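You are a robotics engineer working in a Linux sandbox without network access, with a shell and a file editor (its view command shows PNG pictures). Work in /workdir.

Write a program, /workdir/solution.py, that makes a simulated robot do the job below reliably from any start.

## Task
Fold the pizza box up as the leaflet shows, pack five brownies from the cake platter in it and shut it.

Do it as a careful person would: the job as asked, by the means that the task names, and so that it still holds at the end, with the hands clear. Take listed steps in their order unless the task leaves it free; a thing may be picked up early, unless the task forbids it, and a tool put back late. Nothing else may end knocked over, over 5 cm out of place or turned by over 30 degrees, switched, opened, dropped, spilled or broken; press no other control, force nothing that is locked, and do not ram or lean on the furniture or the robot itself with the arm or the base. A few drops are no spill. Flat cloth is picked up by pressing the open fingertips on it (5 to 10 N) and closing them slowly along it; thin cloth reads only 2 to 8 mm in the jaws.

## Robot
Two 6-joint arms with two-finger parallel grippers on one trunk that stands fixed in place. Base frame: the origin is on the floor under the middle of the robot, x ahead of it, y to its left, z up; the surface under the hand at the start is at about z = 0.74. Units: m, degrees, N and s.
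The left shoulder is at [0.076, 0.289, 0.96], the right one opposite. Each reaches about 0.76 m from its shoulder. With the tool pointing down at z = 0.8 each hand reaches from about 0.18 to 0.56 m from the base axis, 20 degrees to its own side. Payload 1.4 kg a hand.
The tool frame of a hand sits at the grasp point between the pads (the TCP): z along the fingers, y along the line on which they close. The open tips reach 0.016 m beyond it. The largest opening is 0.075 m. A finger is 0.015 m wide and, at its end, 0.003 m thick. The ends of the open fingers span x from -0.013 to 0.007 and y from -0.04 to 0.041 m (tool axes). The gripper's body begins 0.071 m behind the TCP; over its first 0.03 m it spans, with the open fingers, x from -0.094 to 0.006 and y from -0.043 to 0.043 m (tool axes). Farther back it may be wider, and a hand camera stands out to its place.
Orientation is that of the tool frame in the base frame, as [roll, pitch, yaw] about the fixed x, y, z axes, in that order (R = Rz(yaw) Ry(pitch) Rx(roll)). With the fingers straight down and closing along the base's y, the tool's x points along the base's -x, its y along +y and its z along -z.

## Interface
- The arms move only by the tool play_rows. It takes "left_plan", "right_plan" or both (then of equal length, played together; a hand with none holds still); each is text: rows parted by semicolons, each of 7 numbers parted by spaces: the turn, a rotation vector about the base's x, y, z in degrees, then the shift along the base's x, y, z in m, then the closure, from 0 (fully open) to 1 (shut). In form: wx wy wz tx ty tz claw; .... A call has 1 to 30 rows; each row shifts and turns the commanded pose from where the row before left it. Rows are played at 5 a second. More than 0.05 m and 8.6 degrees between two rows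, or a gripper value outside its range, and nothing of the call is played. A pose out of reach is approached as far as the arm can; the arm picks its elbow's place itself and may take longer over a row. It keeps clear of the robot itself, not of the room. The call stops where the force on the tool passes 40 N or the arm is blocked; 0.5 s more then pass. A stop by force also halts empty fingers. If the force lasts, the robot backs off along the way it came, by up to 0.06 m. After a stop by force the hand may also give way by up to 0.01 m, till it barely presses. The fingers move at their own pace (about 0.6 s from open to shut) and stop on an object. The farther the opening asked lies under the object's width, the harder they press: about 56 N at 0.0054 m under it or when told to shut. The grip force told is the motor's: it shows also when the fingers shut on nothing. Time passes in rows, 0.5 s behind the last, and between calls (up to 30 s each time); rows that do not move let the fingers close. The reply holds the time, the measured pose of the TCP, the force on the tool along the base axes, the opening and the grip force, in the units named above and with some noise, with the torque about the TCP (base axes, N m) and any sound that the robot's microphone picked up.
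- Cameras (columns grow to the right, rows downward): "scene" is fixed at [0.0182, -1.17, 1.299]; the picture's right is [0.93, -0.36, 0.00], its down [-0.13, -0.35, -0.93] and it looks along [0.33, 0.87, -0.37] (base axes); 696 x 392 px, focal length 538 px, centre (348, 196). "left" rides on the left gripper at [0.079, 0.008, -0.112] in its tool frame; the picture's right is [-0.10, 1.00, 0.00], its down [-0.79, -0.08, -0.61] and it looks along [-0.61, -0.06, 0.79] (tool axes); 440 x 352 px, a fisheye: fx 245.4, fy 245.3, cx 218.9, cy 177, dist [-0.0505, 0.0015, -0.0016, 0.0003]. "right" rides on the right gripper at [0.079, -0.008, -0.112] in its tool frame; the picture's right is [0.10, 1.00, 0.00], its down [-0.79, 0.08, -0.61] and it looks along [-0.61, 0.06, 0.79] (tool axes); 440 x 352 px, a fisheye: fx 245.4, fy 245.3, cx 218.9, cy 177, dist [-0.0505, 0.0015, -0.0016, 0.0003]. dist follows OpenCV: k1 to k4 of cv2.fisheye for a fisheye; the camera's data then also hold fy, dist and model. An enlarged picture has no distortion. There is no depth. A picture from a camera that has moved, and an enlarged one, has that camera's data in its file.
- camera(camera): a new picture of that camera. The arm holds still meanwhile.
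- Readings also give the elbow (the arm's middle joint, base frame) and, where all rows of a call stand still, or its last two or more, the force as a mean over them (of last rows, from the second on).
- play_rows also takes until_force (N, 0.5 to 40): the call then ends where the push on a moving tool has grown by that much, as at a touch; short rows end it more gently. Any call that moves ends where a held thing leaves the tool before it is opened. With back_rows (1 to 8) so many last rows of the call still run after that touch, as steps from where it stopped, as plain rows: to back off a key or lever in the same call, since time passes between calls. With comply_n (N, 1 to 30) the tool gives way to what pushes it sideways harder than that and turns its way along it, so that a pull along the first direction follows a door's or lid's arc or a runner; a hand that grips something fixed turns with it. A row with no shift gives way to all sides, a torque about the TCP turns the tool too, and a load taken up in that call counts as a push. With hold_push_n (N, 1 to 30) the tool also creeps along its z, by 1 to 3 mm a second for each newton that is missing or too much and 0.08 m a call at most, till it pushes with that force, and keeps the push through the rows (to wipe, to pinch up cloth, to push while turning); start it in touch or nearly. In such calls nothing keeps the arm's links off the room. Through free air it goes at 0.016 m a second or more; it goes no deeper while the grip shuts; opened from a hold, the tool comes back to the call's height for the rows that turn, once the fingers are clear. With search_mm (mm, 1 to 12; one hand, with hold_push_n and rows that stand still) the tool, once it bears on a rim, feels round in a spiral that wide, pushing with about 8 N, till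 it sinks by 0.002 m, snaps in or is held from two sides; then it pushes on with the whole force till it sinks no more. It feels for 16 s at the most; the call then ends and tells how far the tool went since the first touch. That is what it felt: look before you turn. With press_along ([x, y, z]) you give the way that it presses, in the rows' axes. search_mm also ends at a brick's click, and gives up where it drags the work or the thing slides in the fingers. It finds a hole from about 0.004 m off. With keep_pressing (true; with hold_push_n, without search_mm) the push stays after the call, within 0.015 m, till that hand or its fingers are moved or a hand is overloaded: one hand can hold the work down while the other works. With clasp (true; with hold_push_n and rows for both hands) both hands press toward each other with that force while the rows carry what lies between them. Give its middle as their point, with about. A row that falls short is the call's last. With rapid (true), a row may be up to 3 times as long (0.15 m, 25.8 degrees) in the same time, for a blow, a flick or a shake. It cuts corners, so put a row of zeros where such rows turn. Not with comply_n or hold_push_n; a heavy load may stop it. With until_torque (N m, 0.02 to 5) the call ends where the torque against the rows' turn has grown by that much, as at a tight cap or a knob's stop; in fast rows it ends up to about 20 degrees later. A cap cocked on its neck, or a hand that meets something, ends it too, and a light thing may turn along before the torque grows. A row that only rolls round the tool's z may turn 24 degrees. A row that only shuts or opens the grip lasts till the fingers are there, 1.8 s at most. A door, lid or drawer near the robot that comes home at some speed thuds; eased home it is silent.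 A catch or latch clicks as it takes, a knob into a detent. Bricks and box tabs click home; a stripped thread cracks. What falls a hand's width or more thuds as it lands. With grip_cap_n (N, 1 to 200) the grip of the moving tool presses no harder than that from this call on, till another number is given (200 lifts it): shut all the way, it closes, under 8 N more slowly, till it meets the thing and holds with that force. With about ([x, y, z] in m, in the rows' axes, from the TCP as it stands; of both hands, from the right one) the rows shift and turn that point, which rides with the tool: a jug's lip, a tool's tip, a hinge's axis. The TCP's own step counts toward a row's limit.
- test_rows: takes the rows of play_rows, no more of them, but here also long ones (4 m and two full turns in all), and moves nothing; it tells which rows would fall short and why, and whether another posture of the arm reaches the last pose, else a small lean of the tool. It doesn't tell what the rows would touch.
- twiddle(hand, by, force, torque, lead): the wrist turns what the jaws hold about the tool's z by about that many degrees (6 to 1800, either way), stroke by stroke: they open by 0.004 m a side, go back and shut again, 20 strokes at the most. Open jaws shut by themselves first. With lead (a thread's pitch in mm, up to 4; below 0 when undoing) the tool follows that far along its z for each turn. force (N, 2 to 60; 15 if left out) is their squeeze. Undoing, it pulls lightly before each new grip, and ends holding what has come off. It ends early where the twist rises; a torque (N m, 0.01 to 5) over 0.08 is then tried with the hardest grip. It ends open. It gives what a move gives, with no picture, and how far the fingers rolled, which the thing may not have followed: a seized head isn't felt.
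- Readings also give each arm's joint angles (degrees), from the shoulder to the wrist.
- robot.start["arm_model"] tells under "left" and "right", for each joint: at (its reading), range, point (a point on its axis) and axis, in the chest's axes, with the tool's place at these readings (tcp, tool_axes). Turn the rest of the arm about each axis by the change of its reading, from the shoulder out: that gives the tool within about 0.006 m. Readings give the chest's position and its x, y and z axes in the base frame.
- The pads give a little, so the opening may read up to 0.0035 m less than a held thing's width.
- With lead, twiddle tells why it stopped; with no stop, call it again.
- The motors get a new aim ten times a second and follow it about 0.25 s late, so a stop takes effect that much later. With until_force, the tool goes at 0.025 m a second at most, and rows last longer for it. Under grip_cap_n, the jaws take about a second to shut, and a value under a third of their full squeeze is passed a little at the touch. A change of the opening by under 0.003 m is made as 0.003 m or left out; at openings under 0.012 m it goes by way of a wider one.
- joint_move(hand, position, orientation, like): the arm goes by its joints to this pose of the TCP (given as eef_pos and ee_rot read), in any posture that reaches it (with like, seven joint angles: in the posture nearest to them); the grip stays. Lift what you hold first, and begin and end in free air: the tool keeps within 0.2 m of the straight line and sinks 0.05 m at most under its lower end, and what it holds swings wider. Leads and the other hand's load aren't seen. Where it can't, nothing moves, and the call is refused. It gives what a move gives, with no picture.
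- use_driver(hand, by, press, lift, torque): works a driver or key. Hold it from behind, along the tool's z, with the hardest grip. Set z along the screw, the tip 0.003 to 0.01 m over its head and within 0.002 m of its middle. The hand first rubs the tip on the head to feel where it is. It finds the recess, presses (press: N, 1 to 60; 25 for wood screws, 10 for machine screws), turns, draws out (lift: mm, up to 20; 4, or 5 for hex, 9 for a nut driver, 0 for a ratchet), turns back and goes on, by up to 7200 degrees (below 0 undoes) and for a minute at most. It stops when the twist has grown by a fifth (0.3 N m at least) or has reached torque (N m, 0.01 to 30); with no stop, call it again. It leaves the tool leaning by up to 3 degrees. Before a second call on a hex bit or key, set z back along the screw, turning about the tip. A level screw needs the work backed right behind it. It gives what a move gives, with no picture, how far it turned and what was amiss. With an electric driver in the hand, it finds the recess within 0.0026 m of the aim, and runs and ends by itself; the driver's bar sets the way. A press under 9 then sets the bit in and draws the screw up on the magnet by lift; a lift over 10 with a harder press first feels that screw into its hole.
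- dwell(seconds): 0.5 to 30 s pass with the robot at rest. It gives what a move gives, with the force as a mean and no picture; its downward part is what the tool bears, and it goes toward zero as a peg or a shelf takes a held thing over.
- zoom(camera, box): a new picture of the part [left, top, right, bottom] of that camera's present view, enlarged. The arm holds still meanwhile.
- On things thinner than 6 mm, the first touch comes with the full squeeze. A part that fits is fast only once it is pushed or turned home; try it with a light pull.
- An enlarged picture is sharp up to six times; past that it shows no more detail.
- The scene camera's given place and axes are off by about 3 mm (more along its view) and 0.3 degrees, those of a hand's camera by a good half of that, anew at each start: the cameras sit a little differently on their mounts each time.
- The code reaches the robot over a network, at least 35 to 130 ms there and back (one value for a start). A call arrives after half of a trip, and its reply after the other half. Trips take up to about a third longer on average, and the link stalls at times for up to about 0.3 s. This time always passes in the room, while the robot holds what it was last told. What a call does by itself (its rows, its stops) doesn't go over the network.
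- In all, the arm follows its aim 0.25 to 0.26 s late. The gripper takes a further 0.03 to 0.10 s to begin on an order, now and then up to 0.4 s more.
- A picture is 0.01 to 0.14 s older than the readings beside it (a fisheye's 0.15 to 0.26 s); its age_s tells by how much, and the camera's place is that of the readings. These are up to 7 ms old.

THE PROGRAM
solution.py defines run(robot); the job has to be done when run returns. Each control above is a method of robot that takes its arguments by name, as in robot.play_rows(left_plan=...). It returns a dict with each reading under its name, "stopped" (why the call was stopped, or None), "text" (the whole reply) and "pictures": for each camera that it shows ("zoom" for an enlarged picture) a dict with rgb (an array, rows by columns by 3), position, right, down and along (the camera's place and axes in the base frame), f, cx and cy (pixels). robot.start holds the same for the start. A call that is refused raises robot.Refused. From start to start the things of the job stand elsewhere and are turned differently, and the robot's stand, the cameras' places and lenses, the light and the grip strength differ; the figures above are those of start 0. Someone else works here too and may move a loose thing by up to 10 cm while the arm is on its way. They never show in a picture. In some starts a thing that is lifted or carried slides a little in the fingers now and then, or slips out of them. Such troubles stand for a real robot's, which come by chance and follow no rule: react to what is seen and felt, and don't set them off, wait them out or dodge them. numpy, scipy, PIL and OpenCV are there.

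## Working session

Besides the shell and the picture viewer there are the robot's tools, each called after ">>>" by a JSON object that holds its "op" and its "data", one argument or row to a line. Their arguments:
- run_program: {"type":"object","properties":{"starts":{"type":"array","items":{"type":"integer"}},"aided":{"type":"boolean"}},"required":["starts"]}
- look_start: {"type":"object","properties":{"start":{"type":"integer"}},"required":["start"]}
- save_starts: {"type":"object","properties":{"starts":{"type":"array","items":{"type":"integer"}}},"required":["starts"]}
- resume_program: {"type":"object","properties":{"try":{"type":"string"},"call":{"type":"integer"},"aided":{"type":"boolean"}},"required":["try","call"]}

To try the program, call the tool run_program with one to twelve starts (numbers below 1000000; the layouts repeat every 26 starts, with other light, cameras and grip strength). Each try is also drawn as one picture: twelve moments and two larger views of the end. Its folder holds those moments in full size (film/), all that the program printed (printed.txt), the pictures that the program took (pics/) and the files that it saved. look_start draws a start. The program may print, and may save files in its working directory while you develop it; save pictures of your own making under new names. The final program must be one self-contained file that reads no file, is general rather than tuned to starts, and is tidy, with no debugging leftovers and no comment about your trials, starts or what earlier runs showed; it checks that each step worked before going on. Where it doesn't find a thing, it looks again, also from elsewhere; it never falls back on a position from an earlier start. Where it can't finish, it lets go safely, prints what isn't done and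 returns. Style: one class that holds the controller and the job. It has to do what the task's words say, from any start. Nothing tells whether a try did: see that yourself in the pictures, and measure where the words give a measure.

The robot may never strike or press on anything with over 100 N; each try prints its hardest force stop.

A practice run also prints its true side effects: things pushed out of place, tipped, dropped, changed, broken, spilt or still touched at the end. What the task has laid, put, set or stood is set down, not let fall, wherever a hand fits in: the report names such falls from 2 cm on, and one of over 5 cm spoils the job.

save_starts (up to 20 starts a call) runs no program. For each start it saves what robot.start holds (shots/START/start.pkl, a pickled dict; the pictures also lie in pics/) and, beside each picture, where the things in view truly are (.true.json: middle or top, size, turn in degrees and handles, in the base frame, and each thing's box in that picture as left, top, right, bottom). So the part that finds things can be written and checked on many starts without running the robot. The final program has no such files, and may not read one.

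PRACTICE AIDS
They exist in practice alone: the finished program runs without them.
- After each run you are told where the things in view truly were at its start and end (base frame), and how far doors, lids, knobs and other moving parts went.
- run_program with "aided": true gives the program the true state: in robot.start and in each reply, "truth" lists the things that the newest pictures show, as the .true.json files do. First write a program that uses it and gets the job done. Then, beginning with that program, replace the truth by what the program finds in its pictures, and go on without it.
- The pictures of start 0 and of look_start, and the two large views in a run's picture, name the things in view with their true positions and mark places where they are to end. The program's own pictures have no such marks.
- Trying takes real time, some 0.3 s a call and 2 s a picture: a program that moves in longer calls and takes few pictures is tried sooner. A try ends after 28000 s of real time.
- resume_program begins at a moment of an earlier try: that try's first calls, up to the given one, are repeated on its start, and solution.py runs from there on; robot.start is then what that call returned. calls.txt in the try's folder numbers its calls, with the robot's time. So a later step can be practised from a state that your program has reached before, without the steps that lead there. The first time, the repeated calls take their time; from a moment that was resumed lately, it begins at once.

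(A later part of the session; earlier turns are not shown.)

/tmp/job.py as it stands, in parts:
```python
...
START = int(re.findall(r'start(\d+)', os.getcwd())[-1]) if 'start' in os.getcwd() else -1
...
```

>>> {"op": "run_program", "data": {
  "starts": [1,4,6,20,13],
  "aided": true
}}

```text
start 1: the program ran to its end; ended at 217 s after 133 calls; force stops 0; side effects: bake box back is still touched; picture: runs/036_start1/film.png
truly, at the start (base frame, m): pizza box middle [0.325, -0.022, 0.741], turned 175.0 degrees; brownie middle [0.565, 0.005, 0.757], turned -91.0 degrees; pizza box inside top [0.325, -0.024, 0.743], turned 175.0 degrees; brownie middle [0.564, 0.083, 0.757], turned -92.0 degrees; brownie middle [0.566, -0.072, 0.757], turned -88.0 degrees; brownie middle [0.566, 0.16, 0.757], turned -87.0 degrees; brownie middle [0.565, -0.15, 0.757], turned -87.0 degrees; pizza box inner wall middle [0.341, 0.162, 0.741], turned to 0.0 degrees (shut 90.0, open 0.0); pizza box wall top middle [0.338, 0.133, 0.741], turned to -0.0 degrees (shut 90.0, open 0.0); pizza box front wall middle [0.336, 0.105, 0.741], turned to -0.0 degrees (shut 90.0, open 0.0); pizza box left front ear middle [0.457, 0.094, 0.741], turned to -0.0 degrees (shut 90.0, open 0.0); pizza box right front ear middle [0.214, 0.115, 0.741], turned to -0.0 degrees (shut 90.0, open 0.0); pizza box back wall middle [0.314, -0.149, 0.741], turned to -0.0 degrees (shut 90.0, open 0.0); pizza box lid middle [0.304, -0.27, 0.741], turned to 0.0 degrees (shut 90.0, open 0.0); pizza box right back ear middle [0.193, -0.138, 0.741], turned to 0.0 degrees (shut 90.0, open 0.0); pizza box left back ear middle [0.436, -0.159, 0.741], turned to 0.0 degrees (shut 90.0, open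 0.0)
truly, at the end (base frame, m): pizza box middle [0.37, 0.003, 0.741], turned 180.0 degrees; brownie middle [0.565, 0.005, 0.757], turned -91.0 degrees; pizza box inside top [0.37, 0.002, 0.743], turned 180.0 degrees; brownie middle [0.564, 0.083, 0.757], turned -92.0 degrees; brownie middle [0.566, -0.072, 0.757], turned -88.0 degrees; brownie middle [0.566, 0.16, 0.757], turned -87.0 degrees; brownie middle [0.565, -0.15, 0.757], turned -87.0 degrees; pizza box back wall middle [0.37, -0.124, 0.741], turned to -0.0 degrees (shut 90.0, open 0.0); pizza box left back ear middle [0.444, -0.1, 0.772], turned to 79.1 degrees (shut 90.0, open 0.0); pizza box right back ear middle [0.295, -0.104, 0.772], turned to 71.8 degrees (shut 90.0, open 0.0); pizza box lid middle [0.37, -0.246, 0.741], turned to 0.0 degrees (shut 90.0, open 0.0); pizza box right front ear middle [0.297, 0.109, 0.772], turned to 76.3 degrees (shut 90.0, open 0.0); pizza box right side middle [0.269, 0.004, 0.767], turned to 78.5 degrees (shut 90.0, open 0.0); pizza box left lid wing middle [0.482, -0.25, 0.742], turned to 0.1 degrees (shut 90.0, open 0.0); pizza box right lid wing middle [0.257, -0.249, 0.742], turned to 0.1 degrees (shut 90.0, open 0.0); pizza box left side middle [0.472, 0.003, 0.767], turned to 77.9 degrees (shut 90.0, open 0.0)
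truly, parts that move: pizza box inner wall turns from 90 (shut) to 0 (open) degrees: 0 at the start, -1.2 to 13.4 on the way, -1.2 at the end; pizza box wall top turns from 90 (shut) to 0 (open) degrees: -0 at the start, -0 to 16.2 on the way, 1.4 at the end; pizza box front wall turns from 90 (shut) to 0 (open) degrees: -0 at the start, -0.2 to 0.3 on the way, -0.2 at the end; pizza box left front ear turns from 90 (shut) to 0 (open) degrees: -0 at the start, -29.4 to 152.6 on the way, 78.9 at the end; pizza box right front ear turns from 90 (shut) to 0 (open) degrees: -0 at the start, -32.1 to 148.4 on the way, 76.3 at the end; pizza box back wall turns from 90 (shut) to 0 (open) degrees: -0 at the start, -0.1 to 1.6 on the way, -0 at the end; pizza box lid turns from 90 (shut) to 0 (open) degrees: 0 at the start, 0 to 0 on the way, 0 at the end; pizza box right back ear turns from 90 (shut) to 0 (open) degrees: 0 at the start, -32.1 to 140.7 on the way, 71.8 at the end
MARK far side #33 t55 fFE=-12 fBE=-12 fS=78
MARK near side #62 t109 fFE=-12 nFE=-15 nBE=-15 fBE=-12 fS=77 nS=78
MARK ears #103 t171 fFE=79 nFE=76 nBE=72 fBE=79 fS=67 nS=70
MARK iw #116 t190 fFE=79 nFE=76 nBE=72 fBE=79 fS=68 nS=70
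MARK end #133 t217 fFE=79 nFE=76 nBE=72 fBE=79 fS=78 nS=78

start 4: the program ran to its end; ended at 269 s after 157 calls; force stops 0; side effects: bake box back is still touched; picture: runs/036_start4/film.png
truly, at the start (base frame, m): pizza box middle [0.474, 0.182, 0.741], turned 177.0 degrees; brownie middle [0.665, -0.1, 0.757], turned -87.0 degrees; pizza box inside top [0.474, 0.181, 0.743], turned 177.0 degrees; brownie middle [0.666, -0.022, 0.757], turned -88.0 degrees; brownie middle [0.665, 0.055, 0.757], turned -91.0 degrees; brownie middle [0.664, 0.133, 0.757], turned -92.0 degrees; brownie middle [0.666, 0.21, 0.757], turned -87.0 degrees; pizza box right side middle [0.352, 0.188, 0.741], turned to 0.0 degrees (shut 90.0, open 0.0); pizza box right back ear middle [0.346, 0.062, 0.741], turned to 0.0 degrees (shut 90.0, open 0.0); pizza box right front ear middle [0.359, 0.316, 0.741], turned to -0.0 degrees (shut 90.0, open 0.0); pizza box back wall middle [0.468, 0.055, 0.741], turned to -0.0 degrees (shut 90.0, open 0.0); pizza box front wall middle [0.48, 0.309, 0.741], turned to -0.0 degrees (shut 90.0, open 0.0); pizza box right lid wing middle [0.35, -0.065, 0.741], turned to 0.0 degrees (shut 90.0, open 0.0); pizza box wall top middle [0.482, 0.338, 0.741], turned to -0.0 degrees (shut 90.0, open 0.0); pizza box inner wall middle [0.483, 0.367, 0.741], turned to 0.0 degrees (shut 90.0, open 0.0); pizza box lid flap middle [0.456, -0.184, 0.741], turned to 0.0 degrees (shut 90.0, open 0.0)
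truly, at the end (base frame, m): pizza box middle [0.409, 0.035, 0.741], turned 179.0 degrees; brownie middle [0.67, -0.099, 0.757], turned -86.0 degrees; pizza box inside top [0.409, 0.033, 0.743], turned 179.0 degrees; brownie middle [0.67, -0.022, 0.757], turned -87.0 degrees; brownie middle [0.668, 0.056, 0.757], turned -90.0 degrees; brownie middle [0.666, 0.133, 0.757], turned -91.0 degrees; brownie middle [0.666, 0.211, 0.757], turned -86.0 degrees; pizza box back wall middle [0.407, -0.092, 0.741], turned to -0.0 degrees (shut 90.0, open 0.0); pizza box left back ear middle [0.481, -0.067, 0.772], turned to 85.0 degrees (shut 90.0, open 0.0); pizza box right back ear middle [0.309, -0.09, 0.767], turned to 4.4 degrees (shut 90.0, open 0.0); pizza box lid middle [0.405, -0.214, 0.741], turned to 0.0 degrees (shut 90.0, open 0.0); pizza box right front ear middle [0.339, 0.14, 0.771], turned to 78.4 degrees (shut 90.0, open 0.0); pizza box right side middle [0.309, 0.037, 0.767], turned to 81.4 degrees (shut 90.0, open 0.0); pizza box right lid wing middle [0.292, -0.216, 0.742], turned to 0.1 degrees (shut 90.0, open 0.0); pizza box left lid wing middle [0.517, -0.22, 0.742], turned to 0.1 degrees (shut 90.0, open 0.0); pizza box left side middle [0.511, 0.033, 0.767], turned to 78.0 degrees (shut 90.0, open 0.0)
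truly, parts that move: pizza box right side turns from 90 (shut) to 0 (open) degrees: 0 at the start, 0 to 159.8 on the way, 81.4 at the end; pizza box right back ear turns from 90 (shut) to 0 (open) degrees: 0 at the start, -70 to 4.6 on the way, 4.4 at the end; pizza box right front ear turns from 90 (shut) to 0 (open) degrees: -0 at the start, -70 to 151 on the way, 78.4 at the end; pizza box back wall turns from 90 (shut) to 0 (open) degrees: -0 at the start, -0.8 to 2.6 on the way, -0 at the end; pizza box front wall turns from 90 (shut) to 0 (open) degrees: -0 at the start, -1.6 to 0.2 on the way, -0.5 at the end; pizza box right lid wing turns from 90 (shut) to 0 (open) degrees: 0 at the start, 0 to 0.1 on the way, 0.1 at the end; pizza box wall top turns from 90 (shut) to 0 (open) degrees: -0 at the start, -0 to 1.6 on the way, 1.1 at the end; pizza box inner wall turns from 90 (shut) to 0 (open) degrees: 0 at the start, 0 to 0 on the way, -0 at the end
MARK far side #65 t108 fS=78 fFE=-13 fBE=-13
MARK near side #93 t163 nS=81 nBE=-35 nFE=-35 fS=77 fFE=-13 fBE=-13
MARK ears #128 t220 nS=73 nBE=4 nFE=78 fS=65 fFE=82 fBE=85
MARK iw #140 t243 nS=73 nBE=4 nFE=78 fS=65 fFE=82 fBE=85
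MARK end #157 t269 nS=81 nBE=4 nFE=78 fS=78 fFE=82 fBE=85

start 6: the program ran to its end; ended at 485 s after 300 calls; force stops 0; side effects: bake box is still touched; picture: runs/036_start6/film.png
truly, at the start (base frame, m): pizza box middle [0.28, -0.1, 0.741], turned -169.0 degrees; brownie middle [0.515, -0.095, 0.757], turned -91.0 degrees; pizza box inside top [0.28, -0.102, 0.743], turned -169.0 degrees; brownie middle [0.514, -0.017, 0.757], turned -92.0 degrees; brownie middle [0.516, 0.06, 0.757], turned -87.0 degrees; brownie middle [0.515, -0.25, 0.757], turned -87.0 degrees; brownie middle [0.516, -0.172, 0.757], turned -88.0 degrees; pizza box back wall middle [0.305, -0.225, 0.741], turned to -0.0 degrees (shut 90.0, open 0.0); pizza box lid middle [0.329, -0.344, 0.741], turned to 0.0 degrees (shut 90.0, open 0.0); pizza box right back ear middle [0.185, -0.248, 0.741], turned to 0.0 degrees (shut 90.0, open 0.0); pizza box right lid wing middle [0.219, -0.37, 0.741], turned to 0.0 degrees (shut 90.0, open 0.0); pizza box left back ear middle [0.424, -0.2, 0.741], turned to 0.0 degrees (shut 90.0, open 0.0); pizza box left lid wing middle [0.439, -0.326, 0.741], turned to 0.0 degrees (shut 90.0, open 0.0); pizza box right side middle [0.16, -0.124, 0.741], turned to 0.0 degrees (shut 90.0, open 0.0); pizza box left side middle [0.4, -0.076, 0.741], turned to 0.0 degrees (shut 90.0, open 0.0); pizza box lid flap middle [0.351, -0.46, 0.741], turned to 0.0 degrees (shut 90.0, open 0.0)
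truly, at the end (base frame, m): pizza box middle [0.346, 0.045, 0.741], turned 177.0 degrees; brownie middle [0.529, -0.093, 0.757], turned -90.0 degrees; pizza box inside top [0.346, 0.043, 0.743], turned 177.0 degrees; brownie middle [0.528, 0.062, 0.757], turned -86.0 degrees; brownie middle [0.532, -0.248, 0.757], turned -86.0 degrees; brownie middle [0.532, -0.171, 0.757], turned -87.0 degrees; pizza box back wall middle [0.339, -0.082, 0.741], turned to 0.0 degrees (shut 90.0, open 0.0); pizza box left back ear middle [0.414, -0.06, 0.772], turned to 83.3 degrees (shut 90.0, open 0.0); pizza box right back ear middle [0.263, -0.054, 0.774], turned to 78.4 degrees (shut 90.0, open 0.0); pizza box right front ear middle [0.246, 0.178, 0.765], turned to -6.6 degrees (shut 90.0, open 0.0); pizza box left side middle [0.447, 0.04, 0.767], turned to 79.3 degrees (shut 90.0, open 0.0); pizza box right side middle [0.242, 0.051, 0.766], turned to 73.5 degrees (shut 90.0, open 0.0); pizza box lid middle [0.332, -0.204, 0.741], turned to -0.0 degrees (shut 90.0, open 0.0); pizza box left front ear middle [0.424, 0.141, 0.772], turned to 86.7 degrees (shut 90.0, open 0.0); pizza box front wall middle [0.353, 0.172, 0.742], turned to 0.0 degrees (shut 90.0, open 0.0); cake platter middle [0.53, -0.093, 0.743], turned -89.0 degrees
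truly, parts that move: pizza box back wall turns from 90 (shut) to 0 (open) degrees: -0 at the start, -0.4 to -0 on the way, 0 at the end; pizza box lid turns from 90 (shut) to 0 (open) degrees: 0 at the start, 0 to 0.2 on the way, -0 at the end; pizza box right back ear turns from 90 (shut) to 0 (open) degrees: 0 at the start, -24.9 to 152.6 on the way, 78.4 at the end; pizza box right lid wing turns from 90 (shut) to 0 (open) degrees: 0 at the start, 0 to 0.1 on the way, 0.1 at the end; pizza box left back ear turns from 90 (shut) to 0 (open) degrees: 0 at the start, -36.4 to 162.1 on the way, 83.3 at the end; pizza box left lid wing turns from 90 (shut) to 0 (open) degrees: 0 at the start, 0 to 0.1 on the way, 0 at the end; pizza box right side turns from 90 (shut) to 0 (open) degrees: 0 at the start, 0 to 146 on the way, 73.5 at the end; pizza box left side turns from 90 (shut) to 0 (open) degrees: 0 at the start, 0 to 148.9 on the way, 79.3 at the end
MARK far side #39 t70 fBE=-15 fS=79 fFE=-12
MARK near side #193 t317 nBE=-10 fBE=-15 nS=77 fS=78 fFE=-12 nFE=-9
MARK ears #252 t408 nBE=78 fBE=84 nS=71 fS=66 fFE=86 nFE=-6
MARK iw #272 t441 nBE=78 fBE=83 nS=71 fS=66 fFE=87 WT=5 nFE=-7
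MARK end #300 t484 nBE=78 fBE=83 nS=74 fS=79 fFE=87 WT=5 nFE=-7

start 20: the program ran to its end; ended at 331 s after 210 calls; force stops 0; side effects: none; picture: runs/036_start20/film.png
truly, at the start (base frame, m): pizza box middle [0.376, 0.053, 0.741], turned -179.0 degrees; brownie middle [0.615, -0.15, 0.757], turned -87.0 degrees; pizza box inside top [0.376, 0.051, 0.743], turned -179.0 degrees; brownie middle [0.616, 0.16, 0.757], turned -87.0 degrees; brownie middle [0.616, -0.072, 0.757], turned -88.0 degrees; brownie middle [0.614, 0.083, 0.757], turned -92.0 degrees; brownie middle [0.615, 0.005, 0.757], turned -91.0 degrees; pizza box right front ear middle [0.251, 0.178, 0.741], turned to -0.0 degrees (shut 90.0, open 0.0); pizza box front wall middle [0.373, 0.18, 0.741], turned to -0.0 degrees (shut 90.0, open 0.0); pizza box wall top middle [0.373, 0.209, 0.741], turned to -0.0 degrees (shut 90.0, open 0.0); pizza box right side middle [0.254, 0.05, 0.741], turned to 0.0 degrees (shut 90.0, open 0.0); pizza box inner wall middle [0.372, 0.237, 0.741], turned to 0.0 degrees (shut 90.0, open 0.0); pizza box lid flap middle [0.382, -0.314, 0.741], turned to 0.0 degrees (shut 90.0, open 0.0); pizza box left front ear middle [0.495, 0.182, 0.741], turned to -0.0 degrees (shut 90.0, open 0.0); pizza box left side middle [0.498, 0.055, 0.741], turned to 0.0 degrees (shut 90.0, open 0.0); pizza box right back ear middle [0.256, -0.076, 0.741], turned to 0.0 degrees (shut 90.0, open 0.0)
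truly, at the end (base frame, m): pizza box middle [0.427, 0.012, 0.742], turned 178.0 degrees; brownie middle [0.633, -0.151, 0.757], turned -84.0 degrees; pizza box inside top [0.427, 0.011, 0.743], turned 178.0 degrees; brownie middle [0.651, 0.157, 0.757], turned -89.0 degrees; brownie middle [0.64, -0.074, 0.757], turned -94.0 degrees; brownie middle [0.647, 0.072, 0.757], turned -93.0 degrees; brownie middle [0.644, -0.002, 0.757], turned -93.0 degrees; pizza box right front ear middle [0.321, 0.143, 0.763], turned to -11.1 degrees (shut 90.0, open 0.0); pizza box right side middle [0.322, 0.016, 0.765], turned to 68.7 degrees (shut 90.0, open 0.0); pizza box front wall middle [0.432, 0.139, 0.742], turned to 0.0 degrees (shut 90.0, open 0.0); pizza box wall top middle [0.433, 0.168, 0.742], turned to 0.3 degrees (shut 90.0, open 0.0); pizza box inner wall middle [0.434, 0.197, 0.742], turned to 0.3 degrees (shut 90.0, open 0.0); pizza box lid flap middle [0.414, -0.354, 0.742], turned to 0.3 degrees (shut 90.0, open 0.0); pizza box left front ear middle [0.551, 0.135, 0.753], turned to 1.1 degrees (shut 90.0, open 0.0); pizza box right lid wing middle [0.306, -0.236, 0.742], turned to 1.1 degrees (shut 90.0, open 0.0); pizza box right back ear middle [0.312, -0.11, 0.763], turned to -11.2 degrees (shut 90.0, open 0.0)
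truly, parts that move: pizza box right front ear turns from 90 (shut) to 0 (open) degrees: -0 at the start, -32.3 to -0 on the way, -11.1 at the end; pizza box front wall turns from 90 (shut) to 0 (open) degrees: -0 at the start, -0.2 to 0.2 on the way, 0 at the end; pizza box wall top turns from 90 (shut) to 0 (open) degrees: -0 at the start, -0.1 to 0.3 on the way, 0.3 at the end; pizza box right side turns from 90 (shut) to 0 (open) degrees: 0 at the start, 0 to 148.5 on the way, 68.7 at the end; pizza box inner wall turns from 90 (shut) to 0 (open) degrees: 0 at the start, 0 to 0.3 on the way, 0.3 at the end; pizza box lid flap turns from 90 (shut) to 0 (open) degrees: 0 at the start, 0 to 0.3 on the way, 0.3 at the end; pizza box left front ear turns from 90 (shut) to 0 (open) degrees: -0 at the start, -0 to 2.8 on the way, 1.1 at the end; pizza box left side turns from 90 (shut) to 0 (open) degrees: 0 at the start, 0 to 61.9 on the way, 26.4 at the end
MARK far side #82 t121 fS=30
MARK near side #145 t226 nFE=-15 nS=78 fS=30 nBE=-15
GIVEUP the box is not to be seen
MARK end #210 t331 nFE=-11 nS=69 fS=26 nBE=-11 fBE=67

start 13: the program ran to its end; ended at 346 s after 195 calls; force stops 1, the hardest at 40 N; side effects: none; picture: runs/036_start13/film.png
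truly, at the start (base frame, m): pizza box middle [0.476, -0.11, 0.741], turned 174.0 degrees; brownie middle [0.716, -0.172, 0.757], turned -88.0 degrees; pizza box inside top [0.475, -0.112, 0.743], turned 174.0 degrees; brownie middle [0.714, -0.017, 0.757], turned -92.0 degrees; brownie middle [0.715, -0.25, 0.757], turned -87.0 degrees; brownie middle [0.716, 0.06, 0.757], turned -87.0 degrees; brownie middle [0.715, -0.095, 0.757], turned -91.0 degrees; pizza box right back ear middle [0.342, -0.224, 0.741], turned to 0.0 degrees (shut 90.0, open 0.0); pizza box right side middle [0.354, -0.098, 0.741], turned to 0.0 degrees (shut 90.0, open 0.0); pizza box right lid wing middle [0.339, -0.351, 0.741], turned to 0.0 degrees (shut 90.0, open 0.0); pizza box back wall middle [0.463, -0.237, 0.741], turned to -0.0 degrees (shut 90.0, open 0.0); pizza box right front ear middle [0.367, 0.029, 0.741], turned to -0.0 degrees (shut 90.0, open 0.0); pizza box lid middle [0.451, -0.358, 0.741], turned to 0.0 degrees (shut 90.0, open 0.0); pizza box inner wall middle [0.494, 0.074, 0.741], turned to 0.0 degrees (shut 90.0, open 0.0); pizza box wall top middle [0.491, 0.045, 0.741], turned to -0.0 degrees (shut 90.0, open 0.0); pizza box front wall middle [0.488, 0.017, 0.741], turned to -0.0 degrees (shut 90.0, open 0.0)
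truly, at the end (base frame, m): pizza box middle [0.353, 0.102, 0.742], turned -159.0 degrees; brownie middle [0.716, -0.172, 0.757], turned -88.0 degrees; pizza box inside top [0.353, 0.101, 0.743], turned -159.0 degrees; brownie middle [0.714, -0.017, 0.757], turned -92.0 degrees; brownie middle [0.715, -0.25, 0.757], turned -87.0 degrees; brownie middle [0.716, 0.06, 0.757], turned -87.0 degrees; brownie middle [0.715, -0.095, 0.757], turned -91.0 degrees; pizza box right side middle [0.239, 0.058, 0.742], turned to 0.1 degrees (shut 90.0, open 0.0); pizza box front wall middle [0.307, 0.221, 0.742], turned to -0.0 degrees (shut 90.0, open 0.0); pizza box left side middle [0.462, 0.145, 0.756], turned to 34.8 degrees (shut 90.0, open 0.0); pizza box back wall middle [0.399, -0.016, 0.741], turned to 0.0 degrees (shut 90.0, open 0.0); pizza box right front ear middle [0.193, 0.177, 0.741], turned to -0.4 degrees (shut 90.0, open 0.0); pizza box wall top middle [0.296, 0.248, 0.742], turned to 0.1 degrees (shut 90.0, open 0.0); pizza box right back ear middle [0.285, -0.06, 0.742], turned to 0.6 degrees (shut 90.0, open 0.0); pizza box inner wall middle [0.286, 0.274, 0.742], turned to 0.0 degrees (shut 90.0, open 0.0); pizza box left front ear middle [0.416, 0.264, 0.755], turned to -1.4 degrees (shut 90.0, open 0.0)
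truly, parts that move: pizza box right back ear turns from 90 (shut) to 0 (open) degrees: 0 at the start, 0 to 1.3 on the way, 0.6 at the end; pizza box right side turns from 90 (shut) to 0 (open) degrees: 0 at the start, 0 to 0.1 on the way, 0.1 at the end; pizza box right lid wing turns from 90 (shut) to 0 (open) degrees: 0 at the start, 0 to 0.1 on the way, 0.1 at the end; pizza box back wall turns from 90 (shut) to 0 (open) degrees: -0 at the start, -0 to 0.1 on the way, 0 at the end; pizza box right front ear turns from 90 (shut) to 0 (open) degrees: -0 at the start, -0.4 to -0 on the way, -0.4 at the end; pizza box lid turns from 90 (shut) to 0 (open) degrees: 0 at the start, -0.1 to 0 on the way, -0 at the end; pizza box inner wall turns from 90 (shut) to 0 (open) degrees: 0 at the start, 0 to 0.1 on the way, 0 at the end; pizza box wall top turns from 90 (shut) to 0 (open) degrees: -0 at the start, -0 to 0.2 on the way, 0.1 at the end
GIVEUP the far side does not stay up
MARK end #195 t346 fS=35
```

```bash
cd /workdir; cat > dev/lg.sh <<'EOF'
#!/bin/bash
# lg.sh RUN START FROM TO [regex]: compact log
awk -v a=$3 -v b=$4 '/^#[0-9]+ /{n=substr($1,2)+0} n>=a&&n<=b' /workdir/runs/$1_start$2/log.txt | grep -E "${5:-.}" | sed -E 's/ g[0-9]{2} / /g; s/ g0 / /g; s/ w0.0//g; s/ w7[45]\.[0-9]//g; s/(left|right) hand out of reach.*(would meet the|joint) ([a-z0-9]+).*short by ([0-9.]+) m.*/OOR \3 \4/; s/ t[0-9]+ / /; s/:[0-9]+//; s/ cpu.*//; s/[a-zA-Z]+~-?[01]\(-?[012]\)±[0-9]+ ?//g; s/ +/ /g' | cut -c1-${W:-150}
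EOF
chmod +x dev/lg.sh; dev/lg.sh 036 1 16 62 "PLAN|pinch|stroke|felt|crease|SLIDE|sweep.*=";  echo; dev/lg.sh 036 1 104 117 "pinch|SEE"
```

```text
PLAN m17 place- r far side -0.075 [90. 0. 0.] 168 [-20. 85.] [ 0. -18. 0.]
#23 pinch |r 152,-75,12 F-1,-2,1 
#24 pinch |r 154,-72,1 F-1,1,22 
#25 pinch |r 149,-73,1 w67.2 F-1,-0,22 
#26 pinch fS=5 |r 120,-71,35 w48.1 F1,0,12 
#27 pinch |r 151,-75,87 F-3,-1,-1 
#28 crease SEE r ok 0.96 137 est 309,-22,-4.4 fS~6(5)±3
#30 stroke B313,-26,-11.0 fBE=-29 fS=148 nFE=1 fFE=-29 |r 51,-79,19 F4,0,26 |l -24,84,4 F-3,1,25 
#31 sweep fS=78 fBE=-12 fFE=-12 |r 114,-79,41 F-2,-1,1 |l -24,83,4 F1,-0,22 
felt 161.03457435036043
#33 crease SEE r ok 0.75 158 est 309,-28,-10.0 fS~87(78)±1 fFE~-0(-12)±0 fBE~0(-12)±0
PLAN m-28 place- r near side 0.075 [90. 0. 0.] 168 [60. 85.] [ 90. -30. 0.]
PLAN m17 place[379. 0. -6.] r near side -0.075 [90. 0. 0.] 168 [-20. 85.] [ 0. -18. 0.]
SLIDE to 379,0,-6
PLAN m5 place- r near side -0.04 [90. 0. 0.] 168 [-20. 85.] [ 0. -30. 0.]
#47 pinch |r -153,-38,14 F1,0,1 
#48 pinch |r -154,-41,10 F0,0,0 
#49 pinch |r -154,-43,11 F-0,1,-1 
#50 pinch |r -154,-34,4 F3,1,22 
#51 pinch |r -150,-33,4 w66.2 g8 F1,1,21 
#52 pinch nS=8 |r -124,-39,32 w49.7 F-3,-2,10 
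#53 pinch |r -153,-36,90 F2,1,-1 
#54 crease SEE r ok 0.79 59 est 364,-5,-8.7 fS~78(77)±2 fFE~-0(-12)±0 fBE~-0(-12)±0 nS~10(8)±3
#56 stroke B382,-5,-4.0 nS=148 nFE=-32 nBE=-32 |r -60,-42,20 F-5,-1,26 |l -18,82,3 F2,-0,23 
#57 sweep nS=78 nBE=-15 nFE=-15 |r -113,-41,38 F1,1,-2 |l -16,83,3 F-0,0,24 
felt 154.9787614882736
#59 crease SEE r FAIL 0.39 87 anew est 364,-5,-8.7 fS~78(77)±2 fFE~-0(-12)±0 fBE~-0(-12)±0 nS~83(78)±5 nFE~-0(-15)±0 nBE~0(-15)±0
#61 crease |r -58,-66,214 F0,1,-0 
#62 crease SEE r ok 0.90 194 est 372,-8,-5.5 fS~76(77)±1 fFE~-0(-12)±0 fBE~-0(-12)±0 nS~77(78)±1 nFE~-0(-15)±0 nBE~0(-15)±0
PLAN m14 place- r far back ear [ 0.1 -0.1 0. ] [-60. 0. 0.] 150 [ 0. 135.] [0. 0. 0.]

#108 arrange SEE l ok 0.92 102 est 359,3,-0.7 fS~68(67)±2 fFE~84(79)±3 fBE~83(79)±4 nS~70(70)±1 nFE~81(76)±12 nBE~82(72)±12
#109 pinch |l -18,174,14 F-0,0,-0 
#110 pinch |l -18,175,2 F1,-4,23 
#111 pinch |l -19,176,2 w62.4 g8 F-0,-2,22 
#112 pinch IW=13 WT=16 fFE=90 |l -19,175,17 w52.7 g6 F1,4,12 OOR other 0.005
#113 pinch IW=-1 WT=2 |l -19,184,22 w71.3 F-0,5,16 OOR other 0.007
#114 pinch fFE=79 |l -11,141,46 F0,1,0 
#115 pinch |l -17,177,88 F-1,-0,-1 
#116 lift_inne SEE l ok 0.82 88 est 358,4,-0.9 WT~11(2)±6 IW~5(-1)±1 fS~69(68)±2 fFE~84(79)±3 fBE~83(79)±4 nS~70(70)±1 nFE~80(76)±12 nBE~82(72)±12
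```

```bash
cd /workdir; for s in 13 20; do echo == $s; dev/lg.sh 036 $s 25 90 "PLAN|pinch.* (B|[a-zA-Z]+=)|stroke|felt|SEE|SLIDE|sweep.*=" | head -36; done
```

```text
== 13
#29 arrange SEE l ok 0.90 111 est 431,106,4.2 
#33 pinch fS=5 |l 123,76,28 w51.4 F3,-1,8 
#35 crease SEE l ok 0.94 118 est 431,105,4.2 fS~4(5)±3
#37 stroke B419,108,14.0 nBE=1 fS=82 |l 65,96,-6 F6,3,13 |r -62,-84,6 F-4,2,24 
#38 sweep B417,109,15.0 fS=43 |l 115,77,40 F-2,0,-0 |r -63,-84,5 F0,1,24 
felt 195.48728017334773
#40 crease SEE l ok 0.76 102 anew est 398,120,14.6 fS~4(43)±4
PLAN m-8 place- l far side 0.075 [90. 0. 0.] 168 [-60. -85.] [-45. 0. 0.]
PLAN m11 place[425. 150. 6.] l far side 0.075 [-90. 0. 0.] 168 [-60. -85.] [-45. 0. 0.]
SLIDE to 425,150,6
#48 slide_box SEE l ok 0.66 100 est 427,145,8.5 fS~14(43)±2
#49 slide_box SEE r ok 0.84 157 est 427,142,9.5 fS~21(43)±2
PLAN m12 place- l far side 0.075 [-90. 0. 0.] 168 [-60. -85.] [-45. 0. 0.]
#54 arrange SEE l FAIL 0.31 46 anew est 427,142,9.5 fS~21(42)±2
#58 arrange SEE l ok 0.80 247 est 423,141,10.3 fS~25(42)±2
#59 pinch B435,136,9.0 fS=33 |l 151,76,15 F-2,1,-0 
#63 pinch B438,137,9.0 fS=38 |l 143,75,-6 w59.6 g6 F1,-1,20 
#64 pinch B436,136,9.0 fS=79 |l 122,73,26 w48.0 F3,-1,10 
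#65 pinch B435,135,10.0 fS=43 |l 153,74,87 F-1,0,0 
#66 crease SEE l FAIL 0.35 51 anew est 423,141,10.3 fS~10(43)±4
#68 crease SEE l ok 0.80 246 est 423,139,10.3 fS~22(43)±2
#71 stroke B327,83,31.0 fS=32 |l -9,85,-3 F3,-1,20 
felt 183.09702221875543
#74 crease SEE l FAIL 0.56 86 anew est 423,139,10.3 fS~5(32)±4
#76 crease SEE l ok 0.88 223 anew est 317,87,31.5 fS~13(32)±2
PLAN m-89 place- l far side 0 [90. 0. 0.] 168 [-20. 0.] [0. 0. 0.]
PLAN m11 place[425. 150. 6.] l far side 0.075 [-90. 0. 0.] 168 [-60. -85.] [-45. 0. 0.]
SLIDE to 425,150,6
#83 slide_box SEE l ok 0.79 103 est 401,152,13.8 fS~15(33)±2 
#84 slide_box SEE r ok 0.95 134 est 402,151,14.0 fS~19(33)±2 
PLAN m-4 place- l far side 0.04 [90. 0. 0.] 168 [-60. -85.] [-90. 0. 0.]
PLAN m11 place[425. 150. 6.] l far side 0.075 [-90. 0. 0.] 168 [-60. -85.] [-45. 0. 0.]
SLIDE to 425,150,6
== 20
#25 arrange SEE l ok 0.74 148 est 387,60,2.5 
#31 pinch fS=6 |l 128,73,27 w50.3 F3,-0,11 OOR other 0.002
#35 crease SEE l ok 0.69 85 est 385,60,2.6 fS~8(6)±2
felt 33.75621430508194
#41 crease SEE l ok 0.70 83 est 384,60,2.3 fS~14(6)±5
PLAN m8 place- l far side 0.075 [-90. 0. 0.] 168 [-60. -85.] [0. 0. 0.]
PLAN m8 place- l far side 0.075 [-90. 0. 0.] 168 [-60. -85.] [0. 0. 0.]
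#43 arrange SEE l ok 0.72 152 est 386,59,2.6 fS~9(6)±3
#48 crease SEE l ok 0.65 107 est 386,60,2.7 fS~10(6)±4
#51 stroke B357,63,10.0 nBE=1 fS=62 fBE=1 |l 88,100,42 F11,4,12 |r -64,-84,7 F-5,1,24 OOR other 0.006
#52 sweep B355,62,11.0 fS=30 |l 119,79,44 F-3,1,-0 |r -66,-87,7 F0,1,26 
felt 101.60005090993792
#54 crease SEE l FAIL 0.32 55 anew est 386,60,2.7 fS~55(30)±5
#61 crease SEE l ok 0.79 219 anew est 361,69,12.2 fS~52(30)±3
PLAN m15 place- l far side 0.04 [-90. 0. 0.] 168 [-60. -85.] [ 0. 18. 0.]
PLAN m17 place[341. 50. 0.] l far side 0.075 [-90. 0. 0.] 168 [-60. -85.] [-45. 0. 0.]
SLIDE to 341,50,0
#68 slide_box SEE l ok 0.83 128 est 353,49,4.3 fS~54(30)±3
#69 slide_box SEE r ok 0.92 173 est 353,49,4.2 fS~55(30)±3
PLAN m16 place- l far side 0.075 [-90. 0. 0.] 168 [-60. -85.] [-45. 0. 0.]
#73 arrange SEE l FAIL 0.49 70 anew est 353,49,4.2 fS~55(30)±3
#77 arrange SEE l ok 0.95 251 est 353,48,4.0 fS~53(30)±2
#79 stroke B299,34,10.0 |l -11,92,3 F2,-1,24 
felt 179.75778430224483
#82 crease SEE l ok 0.70 73 anew est 310,44,11.3 fS~83(30)±5
PLAN m-29 place- r near side -0.075 [-90. 0. 0.] 168 [20. 0.] [0. 0. 0.]
PLAN m17 place[401. 50. 0.] l near side 0.075 [-90. 0. 0.] 168 [-20. -85.] [ 0. 18. 0.]
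SLIDE to 401,50,0
#87 slide_box SEE l ok 0.62 74 est 376,48,5.3 fS~73(30)±3
#88 slide_box SEE r ok 0.93 127 est 374,46,5.8 fS~69(30)±2
PLAN m5 place- r near side -0.075 [90. 0. 0.] 168 [-20. 85.] [0. 0. 0.]
```

```bash
cd /workdir; ls; ls src dev runs | head -100; wc -l src/*
```

```text
dev
pics
runs
shots
solution.py
src
start0
dev:
cal1.pkl
cal1.py
cal2.py
cal20.pkl
cal3.py
exp0.py
fake.py
flap.py
kin0.py
ko.py
leaflet.png
lg.sh
lib0.py
lib1.py
lib2.py
mk.sh
mont.py
old
pinch0.py
show.py
snap.py
stitch.py
strokes.py
top.png
vis0.py
wrap.py

runs:
003_start0
004_start13
005_start0
006_start13
007_start5
008_start5
009_start5
010_start5
011_start5
012_start5
013_start5
014_start25
014_start6
014_start8
015_start31
015_start5
015_start57
015_start83
016_start5
017_start5
018_start20
018_start46
018_start72
019_start20
020_start20
021_start20
022_start20
023_start20
024_start20
025_start20
026_start20
027_start20
028_start20
029_start0
029_start1
029_start13
029_start15
029_start20
029_start22
029_start24
029_start25
029_start3
029_start4
029_start6
029_start9
030_start1
030_start13
030_start20
030_start4
030_start6
031_start4
032_start1
033_start1
034_start1
035_start1
035_start13
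035_start20
035_start4
035_start6
036_start1
036_start13
036_start20
036_start4
036_start6

src:
a_head.py
b_see.py
c_move.py
d_job.py
e_two.py
  310 src/a_head.py
  233 src/b_see.py
  167 src/c_move.py
  182 src/d_job.py
  174 src/e_two.py
 1066 total
```

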